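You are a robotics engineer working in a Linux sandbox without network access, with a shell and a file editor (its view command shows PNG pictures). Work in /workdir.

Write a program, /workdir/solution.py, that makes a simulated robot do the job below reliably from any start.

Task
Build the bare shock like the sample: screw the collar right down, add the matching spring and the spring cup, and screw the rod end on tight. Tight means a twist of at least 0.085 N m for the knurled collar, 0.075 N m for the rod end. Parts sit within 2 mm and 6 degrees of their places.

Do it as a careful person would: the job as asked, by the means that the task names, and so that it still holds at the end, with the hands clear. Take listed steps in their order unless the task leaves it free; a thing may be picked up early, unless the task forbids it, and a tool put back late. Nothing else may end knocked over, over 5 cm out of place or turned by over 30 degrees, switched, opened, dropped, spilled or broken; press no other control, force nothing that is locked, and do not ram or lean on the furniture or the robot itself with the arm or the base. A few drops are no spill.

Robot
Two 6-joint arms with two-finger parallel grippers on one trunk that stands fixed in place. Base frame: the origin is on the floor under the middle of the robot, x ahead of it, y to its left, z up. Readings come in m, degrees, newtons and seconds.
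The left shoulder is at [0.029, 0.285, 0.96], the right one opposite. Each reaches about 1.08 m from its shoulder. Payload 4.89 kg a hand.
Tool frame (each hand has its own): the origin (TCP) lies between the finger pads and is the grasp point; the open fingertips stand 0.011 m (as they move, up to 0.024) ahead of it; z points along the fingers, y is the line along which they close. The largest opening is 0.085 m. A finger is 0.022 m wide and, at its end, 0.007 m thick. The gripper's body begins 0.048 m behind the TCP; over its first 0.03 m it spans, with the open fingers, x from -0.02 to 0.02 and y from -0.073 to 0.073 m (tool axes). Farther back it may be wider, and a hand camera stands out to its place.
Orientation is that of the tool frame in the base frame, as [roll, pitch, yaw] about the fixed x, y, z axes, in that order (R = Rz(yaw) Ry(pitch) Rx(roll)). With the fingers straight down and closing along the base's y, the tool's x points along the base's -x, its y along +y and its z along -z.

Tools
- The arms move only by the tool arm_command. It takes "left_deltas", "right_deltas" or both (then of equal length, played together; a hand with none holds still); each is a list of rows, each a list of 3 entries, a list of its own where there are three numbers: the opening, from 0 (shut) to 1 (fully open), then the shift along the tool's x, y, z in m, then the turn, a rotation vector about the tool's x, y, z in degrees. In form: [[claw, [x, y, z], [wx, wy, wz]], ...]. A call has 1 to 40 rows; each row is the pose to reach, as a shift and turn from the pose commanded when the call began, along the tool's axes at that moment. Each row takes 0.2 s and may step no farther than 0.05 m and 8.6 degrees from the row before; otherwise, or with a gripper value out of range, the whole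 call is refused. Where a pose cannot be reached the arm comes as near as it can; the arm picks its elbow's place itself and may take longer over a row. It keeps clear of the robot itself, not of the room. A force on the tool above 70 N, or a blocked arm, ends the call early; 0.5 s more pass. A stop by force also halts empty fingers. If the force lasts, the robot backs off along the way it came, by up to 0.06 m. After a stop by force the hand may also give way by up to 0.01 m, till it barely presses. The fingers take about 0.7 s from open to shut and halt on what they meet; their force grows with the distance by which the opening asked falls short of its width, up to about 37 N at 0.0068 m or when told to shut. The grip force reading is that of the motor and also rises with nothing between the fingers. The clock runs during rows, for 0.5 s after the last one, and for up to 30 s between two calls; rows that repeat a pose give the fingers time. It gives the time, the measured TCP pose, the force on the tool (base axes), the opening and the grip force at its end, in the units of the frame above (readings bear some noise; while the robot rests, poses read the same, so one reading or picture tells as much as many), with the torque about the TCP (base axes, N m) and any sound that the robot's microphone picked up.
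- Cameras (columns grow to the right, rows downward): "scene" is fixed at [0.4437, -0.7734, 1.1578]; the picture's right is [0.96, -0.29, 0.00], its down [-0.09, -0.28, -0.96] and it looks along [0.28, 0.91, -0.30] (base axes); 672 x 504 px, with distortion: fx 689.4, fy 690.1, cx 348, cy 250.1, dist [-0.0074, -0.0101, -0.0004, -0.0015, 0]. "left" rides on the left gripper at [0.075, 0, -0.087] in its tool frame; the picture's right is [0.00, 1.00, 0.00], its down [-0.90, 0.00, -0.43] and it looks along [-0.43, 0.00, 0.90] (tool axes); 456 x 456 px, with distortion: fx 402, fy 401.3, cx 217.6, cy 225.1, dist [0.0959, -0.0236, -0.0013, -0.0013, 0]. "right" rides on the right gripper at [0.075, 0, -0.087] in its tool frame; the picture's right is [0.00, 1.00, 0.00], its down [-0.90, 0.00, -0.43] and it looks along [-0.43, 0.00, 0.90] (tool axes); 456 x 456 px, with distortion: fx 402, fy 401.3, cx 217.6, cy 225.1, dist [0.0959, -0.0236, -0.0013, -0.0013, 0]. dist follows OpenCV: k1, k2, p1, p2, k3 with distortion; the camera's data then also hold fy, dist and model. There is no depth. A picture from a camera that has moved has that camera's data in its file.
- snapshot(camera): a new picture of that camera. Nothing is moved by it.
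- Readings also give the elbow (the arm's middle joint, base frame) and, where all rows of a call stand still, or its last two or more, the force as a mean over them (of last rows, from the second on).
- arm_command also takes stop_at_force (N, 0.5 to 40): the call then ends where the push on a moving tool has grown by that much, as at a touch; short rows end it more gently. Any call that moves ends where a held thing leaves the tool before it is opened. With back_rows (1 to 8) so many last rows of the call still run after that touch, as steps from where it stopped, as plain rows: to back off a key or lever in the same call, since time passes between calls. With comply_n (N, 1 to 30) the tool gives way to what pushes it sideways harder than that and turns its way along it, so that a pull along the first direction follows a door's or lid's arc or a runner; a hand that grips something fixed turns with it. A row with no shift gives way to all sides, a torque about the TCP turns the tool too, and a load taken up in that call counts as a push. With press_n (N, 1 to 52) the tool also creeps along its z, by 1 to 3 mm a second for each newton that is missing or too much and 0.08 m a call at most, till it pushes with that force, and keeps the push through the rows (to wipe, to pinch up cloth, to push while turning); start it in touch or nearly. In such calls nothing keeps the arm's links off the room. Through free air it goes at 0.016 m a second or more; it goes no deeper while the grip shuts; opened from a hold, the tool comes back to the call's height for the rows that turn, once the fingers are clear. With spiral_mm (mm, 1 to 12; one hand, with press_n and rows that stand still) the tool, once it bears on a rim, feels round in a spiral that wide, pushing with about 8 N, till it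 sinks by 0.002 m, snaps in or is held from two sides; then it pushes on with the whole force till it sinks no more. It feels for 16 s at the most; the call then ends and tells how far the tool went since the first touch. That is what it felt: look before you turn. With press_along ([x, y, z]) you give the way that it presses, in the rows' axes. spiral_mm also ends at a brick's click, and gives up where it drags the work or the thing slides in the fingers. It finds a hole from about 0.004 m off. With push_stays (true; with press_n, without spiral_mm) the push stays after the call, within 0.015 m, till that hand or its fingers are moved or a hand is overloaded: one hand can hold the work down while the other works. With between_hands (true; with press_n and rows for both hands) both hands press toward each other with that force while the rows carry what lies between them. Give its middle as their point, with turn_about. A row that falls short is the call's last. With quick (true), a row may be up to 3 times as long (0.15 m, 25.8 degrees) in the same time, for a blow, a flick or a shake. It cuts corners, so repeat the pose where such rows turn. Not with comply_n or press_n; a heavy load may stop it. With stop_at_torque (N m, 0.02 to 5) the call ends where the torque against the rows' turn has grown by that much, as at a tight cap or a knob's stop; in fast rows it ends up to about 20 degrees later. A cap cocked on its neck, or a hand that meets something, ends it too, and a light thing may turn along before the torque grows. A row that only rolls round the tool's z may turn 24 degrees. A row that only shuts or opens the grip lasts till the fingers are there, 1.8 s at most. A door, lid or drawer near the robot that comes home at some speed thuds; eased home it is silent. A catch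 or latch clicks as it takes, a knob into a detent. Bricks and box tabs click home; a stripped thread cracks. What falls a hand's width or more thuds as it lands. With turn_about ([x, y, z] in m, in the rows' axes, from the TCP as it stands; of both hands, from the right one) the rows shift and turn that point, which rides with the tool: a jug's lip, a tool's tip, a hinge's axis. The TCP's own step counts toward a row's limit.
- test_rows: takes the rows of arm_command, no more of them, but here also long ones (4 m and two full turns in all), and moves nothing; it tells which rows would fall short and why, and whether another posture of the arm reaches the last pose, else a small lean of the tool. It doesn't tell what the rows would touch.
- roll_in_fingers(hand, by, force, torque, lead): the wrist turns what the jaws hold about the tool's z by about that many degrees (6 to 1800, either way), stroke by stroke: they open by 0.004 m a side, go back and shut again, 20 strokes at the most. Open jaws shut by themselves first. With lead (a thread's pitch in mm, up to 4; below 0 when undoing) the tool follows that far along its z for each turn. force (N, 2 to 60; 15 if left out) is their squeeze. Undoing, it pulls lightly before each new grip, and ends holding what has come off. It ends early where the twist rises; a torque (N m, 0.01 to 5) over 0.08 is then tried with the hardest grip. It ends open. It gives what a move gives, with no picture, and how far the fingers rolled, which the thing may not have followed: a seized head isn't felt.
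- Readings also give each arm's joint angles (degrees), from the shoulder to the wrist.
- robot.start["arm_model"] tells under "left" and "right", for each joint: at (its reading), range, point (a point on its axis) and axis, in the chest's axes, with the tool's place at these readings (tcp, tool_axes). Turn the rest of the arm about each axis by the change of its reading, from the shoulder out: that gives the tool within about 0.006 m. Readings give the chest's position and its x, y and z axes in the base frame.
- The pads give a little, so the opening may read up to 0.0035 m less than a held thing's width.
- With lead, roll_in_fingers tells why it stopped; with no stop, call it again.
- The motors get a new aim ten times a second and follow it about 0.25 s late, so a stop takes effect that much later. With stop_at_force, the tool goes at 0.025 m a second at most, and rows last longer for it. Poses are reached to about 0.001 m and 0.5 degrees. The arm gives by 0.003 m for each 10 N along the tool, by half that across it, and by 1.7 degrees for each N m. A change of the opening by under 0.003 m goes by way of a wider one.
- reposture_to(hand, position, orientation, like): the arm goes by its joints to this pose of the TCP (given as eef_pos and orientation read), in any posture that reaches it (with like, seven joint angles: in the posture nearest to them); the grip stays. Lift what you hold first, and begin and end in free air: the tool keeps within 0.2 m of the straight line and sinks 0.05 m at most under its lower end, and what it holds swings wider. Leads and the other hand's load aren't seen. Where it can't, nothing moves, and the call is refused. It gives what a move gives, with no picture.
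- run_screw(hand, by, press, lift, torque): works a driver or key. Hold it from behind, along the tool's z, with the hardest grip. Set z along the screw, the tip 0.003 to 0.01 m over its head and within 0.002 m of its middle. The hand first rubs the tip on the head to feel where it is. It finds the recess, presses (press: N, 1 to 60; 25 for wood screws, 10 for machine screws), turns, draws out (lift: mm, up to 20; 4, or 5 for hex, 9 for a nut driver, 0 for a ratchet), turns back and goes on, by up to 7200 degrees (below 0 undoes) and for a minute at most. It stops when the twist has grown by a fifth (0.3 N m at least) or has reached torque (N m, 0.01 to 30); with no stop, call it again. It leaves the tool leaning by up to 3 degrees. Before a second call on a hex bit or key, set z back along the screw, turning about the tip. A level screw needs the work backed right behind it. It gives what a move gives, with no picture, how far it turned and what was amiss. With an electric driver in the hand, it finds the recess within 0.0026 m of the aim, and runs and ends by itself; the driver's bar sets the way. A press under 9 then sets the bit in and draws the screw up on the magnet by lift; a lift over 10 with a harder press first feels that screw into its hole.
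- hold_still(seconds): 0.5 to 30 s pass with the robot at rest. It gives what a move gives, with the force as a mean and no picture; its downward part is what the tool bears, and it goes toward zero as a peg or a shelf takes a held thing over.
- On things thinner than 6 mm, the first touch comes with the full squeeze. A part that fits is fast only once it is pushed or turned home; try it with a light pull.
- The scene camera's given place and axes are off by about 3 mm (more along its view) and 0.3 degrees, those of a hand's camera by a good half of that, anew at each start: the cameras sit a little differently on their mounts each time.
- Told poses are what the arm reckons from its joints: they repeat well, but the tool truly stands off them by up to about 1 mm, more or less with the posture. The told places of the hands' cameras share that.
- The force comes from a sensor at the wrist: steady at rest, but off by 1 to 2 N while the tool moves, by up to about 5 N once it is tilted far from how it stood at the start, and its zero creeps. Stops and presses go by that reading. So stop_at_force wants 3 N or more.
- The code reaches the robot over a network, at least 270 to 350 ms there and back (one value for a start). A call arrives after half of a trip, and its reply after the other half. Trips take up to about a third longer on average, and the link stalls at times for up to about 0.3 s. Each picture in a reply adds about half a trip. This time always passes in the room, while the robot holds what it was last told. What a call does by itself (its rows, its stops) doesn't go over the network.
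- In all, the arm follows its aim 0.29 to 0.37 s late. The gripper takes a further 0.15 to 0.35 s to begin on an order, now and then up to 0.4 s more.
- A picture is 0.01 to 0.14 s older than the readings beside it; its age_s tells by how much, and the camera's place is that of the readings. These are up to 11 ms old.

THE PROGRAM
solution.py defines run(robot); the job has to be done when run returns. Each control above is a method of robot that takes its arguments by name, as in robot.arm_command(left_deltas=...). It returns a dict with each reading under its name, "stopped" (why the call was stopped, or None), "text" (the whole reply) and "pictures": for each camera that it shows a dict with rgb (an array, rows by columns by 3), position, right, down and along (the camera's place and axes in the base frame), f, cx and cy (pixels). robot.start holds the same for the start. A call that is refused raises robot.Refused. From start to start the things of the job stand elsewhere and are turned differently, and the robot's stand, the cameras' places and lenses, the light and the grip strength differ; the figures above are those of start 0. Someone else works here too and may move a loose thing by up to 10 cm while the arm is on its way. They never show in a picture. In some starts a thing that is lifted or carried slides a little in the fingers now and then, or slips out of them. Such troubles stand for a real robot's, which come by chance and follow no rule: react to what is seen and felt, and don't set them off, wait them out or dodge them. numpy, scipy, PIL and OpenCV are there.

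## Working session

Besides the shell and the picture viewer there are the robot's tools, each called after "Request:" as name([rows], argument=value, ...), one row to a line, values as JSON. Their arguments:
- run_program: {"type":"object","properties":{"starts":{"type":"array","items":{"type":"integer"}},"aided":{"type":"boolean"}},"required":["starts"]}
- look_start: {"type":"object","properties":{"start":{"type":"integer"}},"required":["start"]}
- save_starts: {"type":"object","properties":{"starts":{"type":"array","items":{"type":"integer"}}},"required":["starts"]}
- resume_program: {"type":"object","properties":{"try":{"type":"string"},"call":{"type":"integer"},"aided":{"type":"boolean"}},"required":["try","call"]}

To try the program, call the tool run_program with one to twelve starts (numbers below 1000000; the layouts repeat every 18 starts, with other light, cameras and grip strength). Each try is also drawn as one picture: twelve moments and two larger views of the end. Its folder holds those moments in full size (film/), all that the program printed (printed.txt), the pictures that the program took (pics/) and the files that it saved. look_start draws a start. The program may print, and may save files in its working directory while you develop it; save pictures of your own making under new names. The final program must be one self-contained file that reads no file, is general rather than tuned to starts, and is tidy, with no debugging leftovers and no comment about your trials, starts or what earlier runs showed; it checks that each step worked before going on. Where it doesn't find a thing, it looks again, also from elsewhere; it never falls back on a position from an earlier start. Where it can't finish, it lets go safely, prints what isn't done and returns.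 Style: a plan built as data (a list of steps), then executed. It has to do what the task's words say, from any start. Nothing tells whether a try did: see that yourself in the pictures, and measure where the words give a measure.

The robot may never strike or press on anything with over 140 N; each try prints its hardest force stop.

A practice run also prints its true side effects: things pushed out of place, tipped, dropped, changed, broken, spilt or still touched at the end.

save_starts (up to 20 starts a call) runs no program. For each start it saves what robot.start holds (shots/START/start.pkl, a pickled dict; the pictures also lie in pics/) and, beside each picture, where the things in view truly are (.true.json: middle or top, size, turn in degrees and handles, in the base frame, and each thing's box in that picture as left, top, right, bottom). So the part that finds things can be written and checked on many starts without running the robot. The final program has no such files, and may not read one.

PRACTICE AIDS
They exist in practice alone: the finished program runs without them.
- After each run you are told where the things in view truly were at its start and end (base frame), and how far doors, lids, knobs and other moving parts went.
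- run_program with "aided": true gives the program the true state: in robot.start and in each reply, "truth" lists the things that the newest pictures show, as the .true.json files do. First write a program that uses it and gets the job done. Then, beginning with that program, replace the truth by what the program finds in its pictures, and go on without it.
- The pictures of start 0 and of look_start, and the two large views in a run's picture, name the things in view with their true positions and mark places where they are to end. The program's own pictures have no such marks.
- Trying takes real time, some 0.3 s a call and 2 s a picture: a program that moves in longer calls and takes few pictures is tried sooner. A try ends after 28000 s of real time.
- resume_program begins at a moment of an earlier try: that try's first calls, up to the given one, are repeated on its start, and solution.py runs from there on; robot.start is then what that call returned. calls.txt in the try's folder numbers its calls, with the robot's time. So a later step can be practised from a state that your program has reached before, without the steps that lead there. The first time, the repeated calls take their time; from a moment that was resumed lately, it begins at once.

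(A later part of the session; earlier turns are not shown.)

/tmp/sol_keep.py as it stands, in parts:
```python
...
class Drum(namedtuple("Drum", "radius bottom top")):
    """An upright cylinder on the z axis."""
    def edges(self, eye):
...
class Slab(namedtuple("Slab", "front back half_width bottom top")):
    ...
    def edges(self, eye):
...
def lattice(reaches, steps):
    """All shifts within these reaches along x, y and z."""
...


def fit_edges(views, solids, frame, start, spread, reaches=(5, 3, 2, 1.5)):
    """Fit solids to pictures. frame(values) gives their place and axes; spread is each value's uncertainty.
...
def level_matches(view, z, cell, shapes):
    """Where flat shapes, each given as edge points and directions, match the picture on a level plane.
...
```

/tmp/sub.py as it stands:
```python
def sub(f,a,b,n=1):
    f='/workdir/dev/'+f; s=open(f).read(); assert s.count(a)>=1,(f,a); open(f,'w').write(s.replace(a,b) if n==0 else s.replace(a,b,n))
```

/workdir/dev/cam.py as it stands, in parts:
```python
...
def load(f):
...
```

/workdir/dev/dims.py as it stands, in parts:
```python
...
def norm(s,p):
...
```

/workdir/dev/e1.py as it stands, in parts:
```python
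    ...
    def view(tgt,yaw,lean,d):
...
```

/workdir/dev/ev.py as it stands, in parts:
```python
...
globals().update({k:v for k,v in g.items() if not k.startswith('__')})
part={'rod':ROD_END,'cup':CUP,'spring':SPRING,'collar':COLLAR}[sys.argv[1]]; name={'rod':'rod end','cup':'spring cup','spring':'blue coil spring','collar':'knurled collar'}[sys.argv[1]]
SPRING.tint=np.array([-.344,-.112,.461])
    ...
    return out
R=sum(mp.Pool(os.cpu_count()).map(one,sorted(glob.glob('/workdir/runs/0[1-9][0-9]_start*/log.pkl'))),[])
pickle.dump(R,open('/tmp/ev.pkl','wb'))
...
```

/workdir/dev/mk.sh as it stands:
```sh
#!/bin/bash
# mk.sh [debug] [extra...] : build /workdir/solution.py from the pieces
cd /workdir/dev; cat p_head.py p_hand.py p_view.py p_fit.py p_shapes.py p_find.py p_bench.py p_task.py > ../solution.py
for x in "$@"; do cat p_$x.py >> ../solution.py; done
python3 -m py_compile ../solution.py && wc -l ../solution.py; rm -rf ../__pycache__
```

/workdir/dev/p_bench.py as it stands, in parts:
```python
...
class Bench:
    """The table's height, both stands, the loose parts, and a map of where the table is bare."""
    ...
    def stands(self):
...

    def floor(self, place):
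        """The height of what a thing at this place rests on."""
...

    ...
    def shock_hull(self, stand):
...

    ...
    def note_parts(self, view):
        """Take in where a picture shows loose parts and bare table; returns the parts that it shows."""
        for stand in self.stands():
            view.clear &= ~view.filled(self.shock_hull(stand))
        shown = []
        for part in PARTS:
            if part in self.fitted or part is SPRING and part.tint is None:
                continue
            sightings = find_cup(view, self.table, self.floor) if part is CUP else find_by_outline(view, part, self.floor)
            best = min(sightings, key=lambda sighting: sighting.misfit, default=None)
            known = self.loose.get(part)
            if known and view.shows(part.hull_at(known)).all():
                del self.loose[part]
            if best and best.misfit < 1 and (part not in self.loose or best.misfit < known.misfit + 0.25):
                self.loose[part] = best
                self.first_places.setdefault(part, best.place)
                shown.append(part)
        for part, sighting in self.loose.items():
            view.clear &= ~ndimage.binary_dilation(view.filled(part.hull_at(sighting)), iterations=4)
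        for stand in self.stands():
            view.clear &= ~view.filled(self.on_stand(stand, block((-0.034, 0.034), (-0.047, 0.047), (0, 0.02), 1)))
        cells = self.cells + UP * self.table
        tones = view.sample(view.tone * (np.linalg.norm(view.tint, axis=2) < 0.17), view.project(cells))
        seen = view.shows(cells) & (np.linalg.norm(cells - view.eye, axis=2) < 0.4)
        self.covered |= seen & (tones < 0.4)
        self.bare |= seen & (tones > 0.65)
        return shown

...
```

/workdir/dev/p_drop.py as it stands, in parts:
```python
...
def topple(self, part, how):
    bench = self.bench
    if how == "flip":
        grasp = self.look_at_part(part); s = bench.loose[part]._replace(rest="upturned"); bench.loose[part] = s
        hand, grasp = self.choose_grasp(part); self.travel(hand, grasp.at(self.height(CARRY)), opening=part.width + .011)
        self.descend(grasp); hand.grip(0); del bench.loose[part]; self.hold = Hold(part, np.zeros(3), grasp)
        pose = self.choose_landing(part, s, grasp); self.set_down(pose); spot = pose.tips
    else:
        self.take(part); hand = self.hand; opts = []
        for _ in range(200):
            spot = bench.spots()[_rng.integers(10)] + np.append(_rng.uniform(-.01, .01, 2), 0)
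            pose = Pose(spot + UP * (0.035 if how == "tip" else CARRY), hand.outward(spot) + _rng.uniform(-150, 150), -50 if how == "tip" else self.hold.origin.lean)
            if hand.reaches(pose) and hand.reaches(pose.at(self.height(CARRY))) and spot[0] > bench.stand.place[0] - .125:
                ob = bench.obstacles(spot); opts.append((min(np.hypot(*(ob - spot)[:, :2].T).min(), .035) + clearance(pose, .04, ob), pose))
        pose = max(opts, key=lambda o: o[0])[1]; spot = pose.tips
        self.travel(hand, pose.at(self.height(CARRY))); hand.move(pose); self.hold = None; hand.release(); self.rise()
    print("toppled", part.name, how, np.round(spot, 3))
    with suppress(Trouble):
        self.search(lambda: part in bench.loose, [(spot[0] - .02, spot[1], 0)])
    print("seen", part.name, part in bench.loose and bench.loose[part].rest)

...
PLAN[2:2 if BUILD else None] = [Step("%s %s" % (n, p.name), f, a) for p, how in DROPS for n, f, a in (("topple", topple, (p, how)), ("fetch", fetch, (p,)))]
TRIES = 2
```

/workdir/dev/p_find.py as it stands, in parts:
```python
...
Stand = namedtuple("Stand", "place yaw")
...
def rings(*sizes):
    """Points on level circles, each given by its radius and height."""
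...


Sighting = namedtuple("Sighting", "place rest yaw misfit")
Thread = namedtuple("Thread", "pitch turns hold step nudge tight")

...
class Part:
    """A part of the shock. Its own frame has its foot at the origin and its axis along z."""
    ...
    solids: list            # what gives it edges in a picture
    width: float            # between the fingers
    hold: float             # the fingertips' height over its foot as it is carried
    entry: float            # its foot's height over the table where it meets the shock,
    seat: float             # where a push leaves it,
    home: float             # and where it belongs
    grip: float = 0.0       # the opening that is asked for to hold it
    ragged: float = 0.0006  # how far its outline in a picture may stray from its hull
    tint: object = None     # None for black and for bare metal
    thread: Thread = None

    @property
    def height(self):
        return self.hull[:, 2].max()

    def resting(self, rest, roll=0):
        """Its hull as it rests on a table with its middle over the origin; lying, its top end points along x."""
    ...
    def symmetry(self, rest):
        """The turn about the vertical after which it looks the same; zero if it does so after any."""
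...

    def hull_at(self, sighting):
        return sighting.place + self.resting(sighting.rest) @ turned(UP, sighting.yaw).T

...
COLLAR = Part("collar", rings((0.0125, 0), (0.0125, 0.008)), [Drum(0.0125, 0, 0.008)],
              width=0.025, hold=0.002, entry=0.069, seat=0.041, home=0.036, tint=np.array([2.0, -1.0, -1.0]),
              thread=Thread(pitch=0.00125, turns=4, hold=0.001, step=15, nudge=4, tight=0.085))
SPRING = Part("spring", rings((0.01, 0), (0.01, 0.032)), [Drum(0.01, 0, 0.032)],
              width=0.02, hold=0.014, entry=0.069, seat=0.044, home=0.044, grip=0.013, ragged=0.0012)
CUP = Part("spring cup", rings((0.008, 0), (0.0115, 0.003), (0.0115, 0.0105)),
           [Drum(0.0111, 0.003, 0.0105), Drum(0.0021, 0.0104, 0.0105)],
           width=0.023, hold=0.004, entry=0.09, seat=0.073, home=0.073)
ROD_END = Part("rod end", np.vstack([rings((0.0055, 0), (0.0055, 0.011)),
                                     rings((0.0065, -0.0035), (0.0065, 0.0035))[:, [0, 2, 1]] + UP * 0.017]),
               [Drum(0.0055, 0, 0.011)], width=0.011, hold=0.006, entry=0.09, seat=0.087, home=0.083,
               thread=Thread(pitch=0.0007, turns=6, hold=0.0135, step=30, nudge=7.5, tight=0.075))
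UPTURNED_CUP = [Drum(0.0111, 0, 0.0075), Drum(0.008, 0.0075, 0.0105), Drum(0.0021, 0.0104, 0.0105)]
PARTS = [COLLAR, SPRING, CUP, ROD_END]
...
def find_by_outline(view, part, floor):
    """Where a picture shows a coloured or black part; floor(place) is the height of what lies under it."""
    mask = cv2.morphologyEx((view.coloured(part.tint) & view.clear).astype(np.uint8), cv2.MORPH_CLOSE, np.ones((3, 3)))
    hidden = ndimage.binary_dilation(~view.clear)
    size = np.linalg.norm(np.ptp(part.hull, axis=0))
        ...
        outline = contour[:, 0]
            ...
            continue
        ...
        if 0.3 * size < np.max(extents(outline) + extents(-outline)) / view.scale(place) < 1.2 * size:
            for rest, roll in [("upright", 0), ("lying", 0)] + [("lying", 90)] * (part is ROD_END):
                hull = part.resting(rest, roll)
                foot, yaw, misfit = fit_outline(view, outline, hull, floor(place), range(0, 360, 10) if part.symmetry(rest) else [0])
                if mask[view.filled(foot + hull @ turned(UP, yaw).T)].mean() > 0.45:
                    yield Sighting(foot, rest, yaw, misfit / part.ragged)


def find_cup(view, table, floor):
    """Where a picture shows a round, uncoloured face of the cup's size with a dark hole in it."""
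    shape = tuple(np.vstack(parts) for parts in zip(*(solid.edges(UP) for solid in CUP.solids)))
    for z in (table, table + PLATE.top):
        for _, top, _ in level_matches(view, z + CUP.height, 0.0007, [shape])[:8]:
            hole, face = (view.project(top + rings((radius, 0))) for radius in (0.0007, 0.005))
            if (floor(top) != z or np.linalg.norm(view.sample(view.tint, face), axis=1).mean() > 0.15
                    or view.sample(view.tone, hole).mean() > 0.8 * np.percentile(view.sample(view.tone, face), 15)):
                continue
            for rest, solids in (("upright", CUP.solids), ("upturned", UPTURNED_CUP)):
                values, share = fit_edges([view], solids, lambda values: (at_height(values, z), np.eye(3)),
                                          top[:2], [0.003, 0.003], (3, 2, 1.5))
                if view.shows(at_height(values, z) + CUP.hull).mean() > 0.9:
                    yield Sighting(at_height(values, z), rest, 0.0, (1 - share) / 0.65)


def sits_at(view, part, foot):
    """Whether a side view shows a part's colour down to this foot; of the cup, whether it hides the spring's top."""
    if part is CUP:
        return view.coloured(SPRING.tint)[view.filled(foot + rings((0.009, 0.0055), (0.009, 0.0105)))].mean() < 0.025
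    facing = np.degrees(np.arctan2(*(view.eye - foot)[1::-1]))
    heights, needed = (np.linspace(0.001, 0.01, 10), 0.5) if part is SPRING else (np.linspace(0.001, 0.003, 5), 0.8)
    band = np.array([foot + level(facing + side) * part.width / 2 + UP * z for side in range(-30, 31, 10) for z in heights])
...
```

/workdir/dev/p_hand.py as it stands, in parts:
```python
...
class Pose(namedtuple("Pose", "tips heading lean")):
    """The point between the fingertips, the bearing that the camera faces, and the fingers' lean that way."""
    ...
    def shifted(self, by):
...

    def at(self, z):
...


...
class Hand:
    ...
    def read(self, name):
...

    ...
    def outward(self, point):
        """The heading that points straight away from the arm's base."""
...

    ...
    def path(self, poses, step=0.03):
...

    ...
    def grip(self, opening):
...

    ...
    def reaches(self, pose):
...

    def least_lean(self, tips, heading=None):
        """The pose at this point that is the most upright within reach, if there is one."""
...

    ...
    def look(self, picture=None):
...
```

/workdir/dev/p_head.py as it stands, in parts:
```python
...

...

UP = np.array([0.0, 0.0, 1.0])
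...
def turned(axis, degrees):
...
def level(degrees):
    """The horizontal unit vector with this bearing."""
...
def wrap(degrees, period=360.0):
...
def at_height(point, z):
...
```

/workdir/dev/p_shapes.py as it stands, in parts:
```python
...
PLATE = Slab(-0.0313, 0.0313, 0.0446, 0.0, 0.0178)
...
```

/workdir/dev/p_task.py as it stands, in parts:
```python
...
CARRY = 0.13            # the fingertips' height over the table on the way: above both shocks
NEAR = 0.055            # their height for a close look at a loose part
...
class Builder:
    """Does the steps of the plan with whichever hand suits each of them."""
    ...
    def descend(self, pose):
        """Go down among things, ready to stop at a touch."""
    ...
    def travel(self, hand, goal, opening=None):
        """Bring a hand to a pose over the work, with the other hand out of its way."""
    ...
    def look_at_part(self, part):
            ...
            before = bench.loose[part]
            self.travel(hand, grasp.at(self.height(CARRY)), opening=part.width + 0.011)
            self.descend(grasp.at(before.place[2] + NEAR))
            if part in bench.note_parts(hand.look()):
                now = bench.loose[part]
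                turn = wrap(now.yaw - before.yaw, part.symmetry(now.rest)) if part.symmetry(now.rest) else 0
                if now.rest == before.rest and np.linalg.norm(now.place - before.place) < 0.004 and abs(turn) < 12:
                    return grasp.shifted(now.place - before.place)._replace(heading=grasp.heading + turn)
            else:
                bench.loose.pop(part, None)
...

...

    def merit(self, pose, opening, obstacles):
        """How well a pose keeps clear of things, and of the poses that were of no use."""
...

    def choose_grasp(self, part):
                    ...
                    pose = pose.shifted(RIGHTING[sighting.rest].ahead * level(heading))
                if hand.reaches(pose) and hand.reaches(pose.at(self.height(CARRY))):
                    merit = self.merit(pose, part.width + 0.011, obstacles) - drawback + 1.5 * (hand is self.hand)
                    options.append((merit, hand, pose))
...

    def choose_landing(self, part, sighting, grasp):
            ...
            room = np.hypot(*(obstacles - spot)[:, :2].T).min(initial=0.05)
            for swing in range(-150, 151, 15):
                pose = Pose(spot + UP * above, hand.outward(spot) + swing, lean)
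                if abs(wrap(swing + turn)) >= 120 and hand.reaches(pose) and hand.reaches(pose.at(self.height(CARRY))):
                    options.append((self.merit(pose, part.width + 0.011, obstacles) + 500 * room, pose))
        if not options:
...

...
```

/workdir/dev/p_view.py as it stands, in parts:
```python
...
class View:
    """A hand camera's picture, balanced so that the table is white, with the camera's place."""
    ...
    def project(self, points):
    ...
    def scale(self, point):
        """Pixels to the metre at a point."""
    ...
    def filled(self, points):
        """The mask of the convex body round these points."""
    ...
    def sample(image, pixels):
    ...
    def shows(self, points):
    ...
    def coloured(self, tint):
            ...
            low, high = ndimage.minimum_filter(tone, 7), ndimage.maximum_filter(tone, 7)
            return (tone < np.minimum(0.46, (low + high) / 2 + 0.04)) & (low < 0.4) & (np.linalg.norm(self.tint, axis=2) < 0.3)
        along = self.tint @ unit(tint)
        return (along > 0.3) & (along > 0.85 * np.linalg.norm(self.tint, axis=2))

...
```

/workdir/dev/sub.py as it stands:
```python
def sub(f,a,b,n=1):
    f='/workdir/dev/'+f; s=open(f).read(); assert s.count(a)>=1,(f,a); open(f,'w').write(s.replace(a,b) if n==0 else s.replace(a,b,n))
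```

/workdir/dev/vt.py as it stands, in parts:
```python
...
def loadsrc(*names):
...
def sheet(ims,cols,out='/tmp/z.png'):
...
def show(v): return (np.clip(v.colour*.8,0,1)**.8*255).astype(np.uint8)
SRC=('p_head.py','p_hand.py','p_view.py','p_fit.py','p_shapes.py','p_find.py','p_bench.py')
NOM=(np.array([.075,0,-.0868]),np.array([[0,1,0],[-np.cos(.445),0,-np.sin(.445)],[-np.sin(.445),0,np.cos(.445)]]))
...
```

View /tmp/z.png

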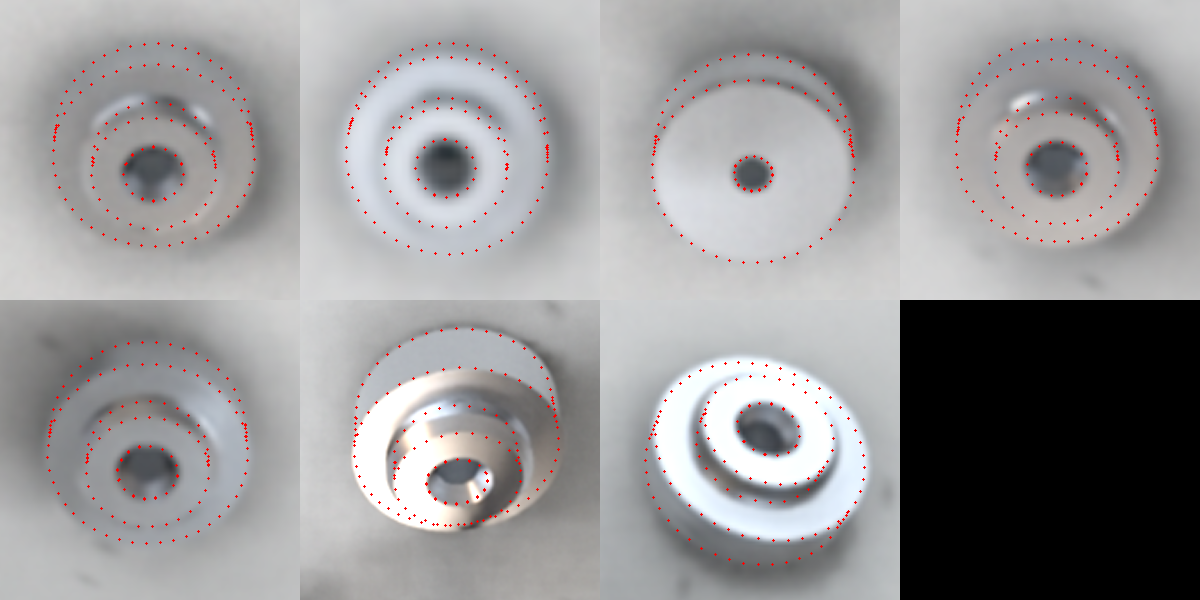

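```bash
cd /workdir/dev; python3 - <<'E'
from sub import sub
sub('p_view.py','''            return (tone < np.minimum(0.46, (low + high) / 2 + 0.04)) & (low < 0.4) & (np.linalg.norm(self.tint, axis=2) < 0.3)
''','''            colourful = ndimage.binary_fill_holes(np.linalg.norm(self.tint, axis=2) > 0.3)
            return (tone < np.minimum(0.46, (low + high) / 2 + 0.04)) & (low < 0.4) & ~colourful
''')
sub('p_find.py','''UPTURNED_CUP = [Drum(0.0111, 0, 0.0075), Drum(0.008, 0.0075, 0.0105), Drum(0.0021, 0.0104, 0.0105)]''','''UPTURNED_CUP = [Drum(0.0113, 0, 0.0063), Drum(0.0066, 0.0063, 0.0105), Drum(0.0033, 0.0104, 0.0105)]''')
E
python3 /tmp/t7.py | tail -1; python3 ev.py cup -v | cut -c1-700; python3 ev.py spring -v | cut -c1-500; python3 ev.py collar -v | cut -c1-500
```

```text
0 false []
upright far  n 39 found 38 wrong rest 0 misfit p50/p90 0.25 0.40 err p50/p90/max 1.0 1.6 2.1 
      014_45:48(None/None)
upright near n 14 found 14 wrong rest 0 misfit p50/p90 0.34 0.48 err p50/p90/max 0.5 1.0 1.2 
      
lying far  n 4 found 0 wrong rest 0 misfit p50/p90 0.00 0.00 err p50/p90/max 0.0 0.0 0.0 
      015_58:34(None/None) 015_58:40(None/None) 015_58:56(None/None) 015_58:64(None/None)
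lying near n 6 found 0 wrong rest 0 misfit p50/p90 0.00 0.00 err p50/p90/max 0.0 0.0 0.0 
      015_58:37(None/1.03) 015_58:53(None/None) 015_58:61(None/None) 015_58:67(None/None) 015_58:79(None/None) 015_58:103(None/None)
upturned far  n 6 found 6 wrong rest 0 misfit p50/p90 0.17 0.42 err p50/p90/max 0.4 0.6 0.8 
      
upturned near n 7 found 4 wrong rest 4 misfit p50/p90 0.95 0.98 err p50/p90/max 1.8 2.1 2.3 
      015_45:51(0.94/0.59) 015_57:53(0.97/0.75) 015_61:35(0.98/0.59) 015_61:137(None/None) 015_61:149(None/None) 015_61:153(0.86/0.39) 015_61:157(None/None)
false [('010_40', 9, [0.85, 1.01]), ('010_40', 13, [1.05]), ('010_40', 38, [0.92, 1.01]), ('010_42', 11, [0.86, 1.03]), ('010_42', 159, [1.05, 1.08]), ('012_44', 12, [1.1, 1.15]), ('012_48', 13, [0.93, 1.16]), ('012_48', 173, [1.03, 1.16]), ('014_45', 13, [1.06]), ('014_45', 16, [1.16]), ('014_45', 166, [0.95, 1.18]), ('014_57', 30, [0.73, 0.76])]
upright far  n 27 found 27 wrong rest 1 misfit p50/p90 0.25 0.38 err p50/p90/max 0.6 1.5 3.2 
      014_45:48(0.84/0.65)
upright near n 12 found 12 wrong rest 0 misfit p50/p90 0.27 0.36 err p50/p90/max 0.6 1.0 1.2 
      
lying far  n 14 found 12 wrong rest 0 misfit p50/p90 0.55 0.80 err p50/p90/max 1.3 2.1 2.3 
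      014_57:102(1.59/1.99) 014_57:112(1.26/2.24)
lying near n 2 found 2 wrong rest 0 misfit p50/p90 0.75 0.76 err p50/p90/max 1.2 1.3 1.3 
      
false []
upright far  n 42 found 42 wrong rest 0 misfit p50/p90 0.41 0.59 err p50/p90/max 1.1 2.2 3.1 
      
upright near n 7 found 7 wrong rest 0 misfit p50/p90 0.24 0.26 err p50/p90/max 0.4 0.9 1.1 
      
false [('010_40', 11, [0.94]), ('010_42', 11, [0.97]), ('012_48', 13, [0.82]), ('014_45', 13, [0.93]), ('014_45', 34, [1.17]), ('014_45', 48, [0.86]), ('014_45', 56, [1.11]), ('014_57', 732, [1.14]), ('014_57', 746, [1.05]), ('015_57', 27, [1.19]), ('015_58', 50, [1.09]), ('015_61', 32, [1.11])]
```

```bash
cd /workdir/dev; cat > /tmp/t9.py <<'E'
import sys; sys.path.insert(0,'/workdir/dev')
from vt import *
import glob, multiprocessing as mp
cv2.setNumThreads(1)
g=loadsrc(*SRC); globals().update({k:v for k,v in g.items() if not k.startswith('__')})
def one(f):
    L=pickle.load(open(f,'rb')); r=f.split('/')[-2]; out=[]; seen=set()
    for p in L:
        if not p.get('stand') or not p['tag'].startswith('look') or not p['truth']: continue
        key=(tuple(np.round(p['hand'][0],2)),round(p['pose'][1]/5),str(p['truth'].get('spring cup',{}).get('centre')))
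        if key in seen: continue
        seen.add(key)
        v=View(p,p['mount'],*p['hand']); b=Bench(); b.table=p['table']; b.stand=Stand(*p['stand']); b.sample=p['sample'] and Stand(*p['sample'])
        for s in b.stands(): v.clear&=~v.filled(b.shock_hull(s))
        for part,name in ((CUP,'spring cup'),(COLLAR,'knurled collar')):
          done=[]; t=p['truth'].get(name)
          for s in sorted(find_cup(v,b.table,b.floor) if part is CUP else find_by_outline(v,part,b.floor),key=lambda s:s.misfit):
            if s.misfit>1.1 or any(np.linalg.norm(s.place-d)<.015 for d in done): continue
            done.append(s.place); true=bool(t) and np.hypot(*(s.place-t['centre'])[:2])<.015
            C=s.place+UP*.005; u=v.project(C[None])[0]; k=130/(.06*v.scale(C)); im=cv2.warpAffine(show(v),np.array([[k,0,65-k*u[0]],[0,k,65-k*u[1]]]),(130,130),flags=cv2.INTER_CUBIC)
            h,m,fc=(np.median(v.sample(v.tone,v.project(s.place+rings((q,.0105))))) for q in (.0007,.0027,.0048))
            cv2.putText(im,'%s %s %.2f'%(part.name[-3:],s.rest[:4],s.misfit),(2,12),0,.42,(255,0,0)); out.append((true,part.name,s.misfit,t and t['tilt'],(fc-m)/(fc-h),h/fc,im,r,p['n']))
    return out
R=sum(mp.Pool(2).map(one,sorted(glob.glob('/workdir/runs/0[1-9][0-9]_start*/log.pkl'))),[])
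for lo,hi in ((0,20),(160,181)):
    A=[x for x in R if x[0] and x[1]=='spring cup' and lo<=x[3]<hi]; print(len(A),np.round(np.percentile([x[4] for x in A],[0,5,50,95,100]),2),np.round(np.percentile([x[5] for x in A],[0,50,100]),2))
F=sorted([x for x in R if not x[0]],key=lambda x:(x[1],x[2]))
print([(x[1][-3:],round(float(x[5]),2)) for x in F if x[1]!='collar'])
sheet([x[6] for x in F[:36]],9)
E
python3 /tmp/t9.py
```

```text
55 [0.05 0.07 0.14 0.22 0.36] [0.11 0.32 0.63]
10 [0.54 0.57 0.7  0.77 0.79] [0.23 0.35 0.66]
[('cup', 0.81), ('cup', 0.69), ('cup', 0.88), ('cup', 0.54), ('cup', 0.6), ('cup', 0.65), ('cup', 0.97), ('cup', 0.59), ('cup', 0.64), ('cup', 0.65), ('cup', 0.31), ('cup', 0.4), ('cup', 0.54), ('cup', 0.58), ('cup', 0.71), ('cup', 0.71), ('cup', 0.64), ('cup', 0.63), ('cup', 0.3), ('cup', 0.64), ('cup', 0.3), ('cup', 0.45), ('cup', 0.63), ('cup', 0.7), ('cup', 0.6), ('cup', 0.61), ('cup', 0.38), ('cup', 0.6), ('cup', 0.47), ('cup', 0.19), ('cup', 0.46), ('cup', 0.51)]
```

View /tmp/z.png

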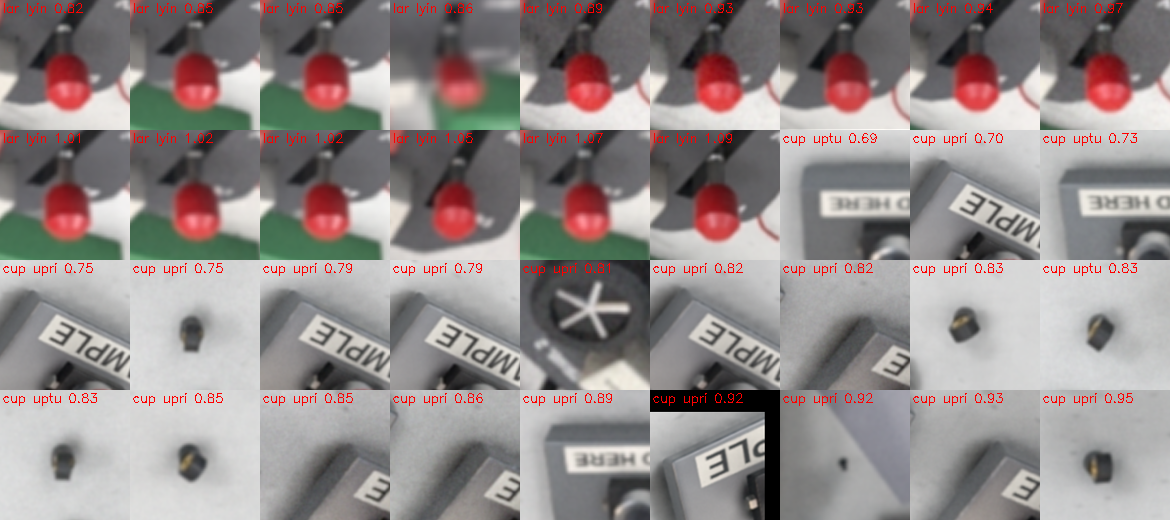

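```bash
cd /workdir/dev; python3 - <<'E'
from sub import sub
s=open('p_find.py').read()
a=s.index('def find_cup'); b=s.index('def sits_at')
s=s[:a]+'''def find_cup(view, table, floor):
    """Where a picture shows a round, uncoloured face of the cup's size with a dark hole, which is wider underneath."""
    shape = tuple(np.vstack(parts) for parts in zip(*(solid.edges(UP) for solid in CUP.solids)))
    disc = np.array([point for point in lattice([0.005, 0.005, 0], [0.0004] * 3) if np.linalg.norm(point) < 0.005])
    for z in (table, table + PLATE.top):
        for _, top, _ in level_matches(view, z + CUP.height, 0.0007, [shape])[:8]:
            tones, tints = (view.sample(image, view.project(top + disc)) for image in (view.tone, view.tint))
            darkest, face = np.percentile(tones, [3, 70])
            if floor(top) != z or np.linalg.norm(tints, axis=1).mean() > 0.15 or darkest > 0.75 * face or face < 0.45:
                continue
            hole = disc[tones < (darkest + face) / 2]
            radius = np.sqrt(len(hole) / len(disc)) * 0.005
            rest, solids = ("upright", CUP.solids) if radius < 0.0026 else ("upturned", UPTURNED_CUP)
            values, share = fit_edges([view], solids, lambda values: (at_height(values, z), np.eye(3)),
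                                      (top + hole.mean(axis=0))[:2], [0.003, 0.003], (3, 2, 1.5))
            is_round = np.sqrt(2 * hole.var(axis=0).sum()) < 1.2 * radius
            if is_round and view.shows(at_height(values, z) + CUP.hull).mean() > 0.9:
                DBG.append((radius, np.sqrt(2 * hole.var(axis=0).sum()) / radius, face))
                yield Sighting(at_height(values, z), rest, 0.0, (1 - share) / 0.55)


'''+s[b:]
s=s.replace('Sighting = namedtuple','DBG=[]\nSighting = namedtuple')
s=s.replace('''                if mask[view.filled(foot + hull @ turned(UP, yaw).T)].mean() > 0.45:
''','''                body = mask[view.filled(foot + hull @ turned(UP, yaw).T)]
                if body.mean() > 0.45:
                    DBG.append((body.sum() / cv2.contourArea(contour), 0, 0))
''')
open('p_find.py','w').write(s)
E
python3 - <<'E'
s=open('/tmp/t9.py').read()
s=s.replace("for s in sorted(find_cup(v,b.table,b.floor) if part is CUP else find_by_outline(v,part,b.floor),key=lambda s:s.misfit):","for s,dbg in sorted([(s,DBG[-1]) for s in (find_cup(v,b.table,b.floor) if part is CUP else find_by_outline(v,part,b.floor))],key=lambda s:s[0].misfit):")
s=s.replace("(fc-m)/(fc-h),h/fc,im","dbg,s.rest,im").replace('s.misfit>1.1','s.misfit>1.4')
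s=s[:s.index('for lo,hi in')]+'''
P=lambda a:np.round(np.percentile(a,[0,5,50,95,100]),2).tolist()
for lo,hi in ((0,20),(160,181)):
    A=[x for x in R if x[0] and x[1]=='spring cup' and lo<=x[3]<hi]; print(len(A),'radius',P([x[4][0]*1000 for x in A]),'round',P([x[4][1] for x in A]),'face',P([x[4][2] for x in A]),'misfit',P([x[2] for x in A]))
print('collar fill',P([x[4][0] for x in R if x[0] and x[1]=='collar']),'false',P([x[4][0] for x in R if not x[0] and x[1]=='collar']))
F=sorted([x for x in R if not x[0] and x[1]!='collar'],key=lambda x:(x[1],x[2]))
print([(round(x[2],2),round(x[4][0]*1000,1),round(x[4][1],2)) for x in F])
sheet([x[6] for x in F[:18]],9)
'''
open('/tmp/t9.py','w').write(s)
E
python3 /tmp/t9.py | sed 's/np.float64//g'; python3 ev.py cup -v | grep -A1 -E "^up" | cut -c1-300
```

```text
60 radius [1.61, 1.86, 2.01, 3.23, 3.39] round [0.99, 0.99, 0.99, 1.07, 1.11] face [0.56, 0.63, 0.93, 1.47, 1.69] misfit [0.04, 0.15, 0.38, 0.79, 1.08]
11 radius [2.34, 2.37, 3.01, 3.12, 3.12] round [0.99, 0.99, 1.01, 1.14, 1.19] face [0.67, 0.67, 0.9, 1.17, 1.22] misfit [0.11, 0.12, 0.41, 0.94, 0.98]
collar fill [0.66, 0.73, 0.83, 1.03, 1.15] false [1.06, 1.07, 1.09, 1.12, 1.18]
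[(0.83, (3.0), (1.1)), (1.0, (3.1), (1.17)), (1.06, (3.3), (1.15)), (1.07, (3.3), (1.12)), (1.09, (2.4), (1.07)), (1.09, (3.4), (1.14)), (1.09, (3.2), (1.07)), (1.15, (3.1), (1.17)), (1.15, (4.0), (1.07)), (1.17, (3.3), (1.16)), (1.19, (3.3), (1.11)), (1.19, (1.5), (1.18)), (1.3, (3.7), (1.14)), (1.38, (3.7), (1.11))]
upright far  n 39 found 38 wrong rest 0 misfit p50/p90 0.31 0.48 err p50/p90/max 1.0 1.6 2.1 
      014_45:48(None/None)
upright near n 14 found 14 wrong rest 0 misfit p50/p90 0.40 0.58 err p50/p90/max 0.5 1.0 1.2 
      
--
upturned far  n 6 found 6 wrong rest 0 misfit p50/p90 0.20 0.49 err p50/p90/max 0.4 0.6 0.8 
      
upturned near n 7 found 3 wrong rest 2 misfit p50/p90 0.70 0.73 err p50/p90/max 0.4 0.8 0.9 
      015_61:137(None/0.98) 015_61:149(None/0.9) 015_61:153(None/None) 015_61:157(None/None)
```

```bash
cd /workdir/dev; python3 - <<'E'
from sub import sub
sub('p_find.py','DBG=[]\n','')
sub('p_find.py','''                DBG.append((radius, np.sqrt(2 * hole.var(axis=0).sum()) / radius, face))
''','')
sub('p_find.py','''                body = mask[view.filled(foot + hull @ turned(UP, yaw).T)]
                if body.mean() > 0.45:
                    DBG.append((body.sum() / cv2.contourArea(contour), 0, 0))
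''','''                if mask[view.filled(foot + hull @ turned(UP, yaw).T)].mean() > 0.45:
''')
sub('p_find.py','''            for rest, roll in [("upright", 0), ("lying", 0)] + [("lying", 90)] * (part is ROD_END):
''','''            for rest, roll in [("upright", 0)] + [("lying", roll) for roll in part.rolls]:
''')
sub('p_find.py','''    tint: object = None ''','''    rolls: tuple = ()       # the turns about its axis with which it may lie on its side
    tint: object = None ''')
sub('p_find.py','ragged=0.0012)','ragged=0.0012, rolls=(0,))')
sub('p_find.py','width=0.011, hold=0.006, entry=0.09, seat=0.087, home=0.083,','width=0.011, hold=0.004, entry=0.09, seat=0.087, home=0.083, rolls=(0, 90),')
sub('p_find.py','''    def hull_at(self, sighting):''','''    def turn_between(self, before, now):
        return wrap(now.yaw - before.yaw, self.symmetry(now.rest)) if self.symmetry(now.rest) else 0.0

    def unmoved(self, before, now):
        """Whether two sightings agree."""
        return (before is not None and now.rest == before.rest and np.linalg.norm(now.place - before.place) < 0.004
                and abs(self.turn_between(before, now)) < 15)

    def hull_at(self, sighting):''')
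sub('p_bench.py','''            best = min(sightings, key=lambda sighting: sighting.misfit, default=None)
            known = self.loose.get(part)
''','''            known = self.loose.get(part)
            best = min((sighting._replace(misfit=sighting.misfit * (0.6 if part.unmoved(known, sighting) else 1))
                        for sighting in sightings), key=lambda sighting: sighting.misfit, default=None)
''')
sub('p_task.py','''            self.travel(hand, grasp.at(self.height(CARRY)), opening=part.width + 0.011)
            self.descend(grasp.at(before.place[2] + NEAR))
            if part in bench.note_parts(hand.look()):
                now = bench.loose[part]
                turn = wrap(now.yaw - before.yaw, part.symmetry(now.rest)) if part.symmetry(now.rest) else 0
                if now.rest == before.rest and np.linalg.norm(now.place - before.place) < 0.004 and abs(turn) < 12:
                    return grasp.shifted(now.place - before.place)._replace(heading=grasp.heading + turn)
''','''            above = grasp.at(self.height(CARRY))
            if before.rest == "upright":
                self.travel(hand, above, opening=part.width + 0.011)
                self.descend(grasp.at(before.place[2] + NEAR))
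            else:
                self.travel(hand, hand.least_lean(above.tips, above.heading) or above, opening=part.width + 0.011)
            if part in bench.note_parts(hand.look()):
                now = bench.loose[part]
                if part.unmoved(before, now):
                    return grasp.shifted(now.place - before.place)._replace(heading=grasp.heading + part.turn_between(before, now))
''')
sub('p_task.py','''    def merit(self, pose, opening, obstacles):''','''    def suits(self, hand, pose):
        """Whether a hand can go down to a pose. With a steep lean its wrist comes low, so it must trail off the table."""
        trails = abs(pose.lean) <= 30 or level(pose.heading)[0] * np.sign(pose.lean) > 0.85
        return trails and hand.reaches(pose) and hand.reaches(pose.at(self.height(CARRY)))

    def merit(self, pose, opening, obstacles):''')
sub('p_task.py','''                if hand.reaches(pose) and hand.reaches(pose.at(self.height(CARRY))):
                    merit''','''                if self.suits(hand, pose):
                    merit''')
sub('p_task.py','''            for swing in range(-150, 151, 15):
                pose = Pose(spot + UP * above, hand.outward(spot) + swing, lean)
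                if abs(wrap(swing + turn)) >= 120 and hand.reaches(pose) and hand.reaches(pose.at(self.height(CARRY))):
''','''            for swing in range(-160, 161, 10):
                pose = Pose(spot + UP * above, hand.outward(spot) + swing, lean)
                if abs(wrap(pose.heading + turn)) >= 140 and self.suits(hand, pose):
''')
E
cat > /tmp/t10.py <<'E'
import sys; sys.path.insert(0,'/workdir/dev')
from vt import *
g=loadsrc(*SRC,'p_task.py'); globals().update({k:v for k,v in g.items() if not k.startswith('__')})
import glob
class R: start=pickle.load(open(sorted(glob.glob('/workdir/shots/*/start.pkl'))[0],'rb'))
B=Builder(R)
for x in (.7,.76,.82):
  for y in (-.15,-.08,0,.08,.16):
    print(x,y,[[(round(h.outward([x,y])+s)) for s in range(-160,161,10) if B.suits(h,Pose(np.array([x,y,.755]),h.outward([x,y])+s,-60))] for h in B.hands])
E
python3 /tmp/t10.py
```

```text
0.7 -0.15 [[-202, -192, -182, -172, -162, -152], [153, 163, 173]]
0.7 -0.08 [[-188, -178, -168, -158], [158, 168, 178]]
0.7 0 [[-183, -173, -163, -153], [153, 163, 173, 183]]
0.7 0.08 [[-178, -168, -158], [158, 168, 178, 188]]
0.7 0.16 [[-172, -162, -152], [152, 162, 172, 182, 192, 202]]
0.76 -0.15 [[-199, -189, -179, -169, -159, -149], [151, 161, 171]]
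0.76 -0.08 [[-196, -186, -176, -166, -156], [156, 166, 176]]
0.76 0 [[-181, -171, -161, -151], [151, 161, 171, 181]]
0.76 0.08 [[-176, -166, -156], [156, 166, 176, 186, 196]]
0.76 0.16 [[-170, -160, -150], [150, 160, 170, 180, 190, 200]]
0.82 -0.15 [[-197, -187, -177, -167, -157], [150, 160, 170]]
0.82 -0.08 [[-193, -183, -173, -163, -153], [154, 164, 174]]
0.82 0 [[-189, -179, -169, -159, -149], [149, 159, 169, 179, 189]]
0.82 0.08 [[-174, -164, -154], [153, 163, 173, 183, 193]]
0.82 0.16 [[-169, -159, -149], [157, 167, 177, 187, 197]]
```

```bash
cd /workdir/dev; cat >> p_drop.py <<'E'
_carry_out = carry_out
def carry_out(builder, step):
    return _carry_out(builder, step) or step.action in (topple, fetch)
E
python3 - <<'E'
from sub import sub
sub('p_drop.py','''            if hand.reaches(pose) and hand.reaches(pose.at(self.height(CARRY))) and spot''','''            if self.suits(hand, pose) and spot''')
sub('p_drop.py','for _ in range(200):','for _ in range(600):')
sub('p_drop.py','_rng.uniform(-150, 150)','_rng.uniform(-160, 160)')
sub('p_drop.py','''        self.descend(grasp); hand.grip(0)''','''        assert grasp.lean == 48 or print("no flip grasp") or True
        self.descend(grasp); hand.grip(0)''')
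sub('p_drop.py','TRIES = 2','TRIES = 3')
E
cat > p_d1.py <<'E'
DROPS = [(ROD_END, "tip"), (CUP, "flip"), (COLLAR, "flip"), (SPRING, "tip"), (ROD_END, "tip")]; BUILD = True
E
./mk.sh debug d1 drop
```

```text
1321 ../solution.py
```

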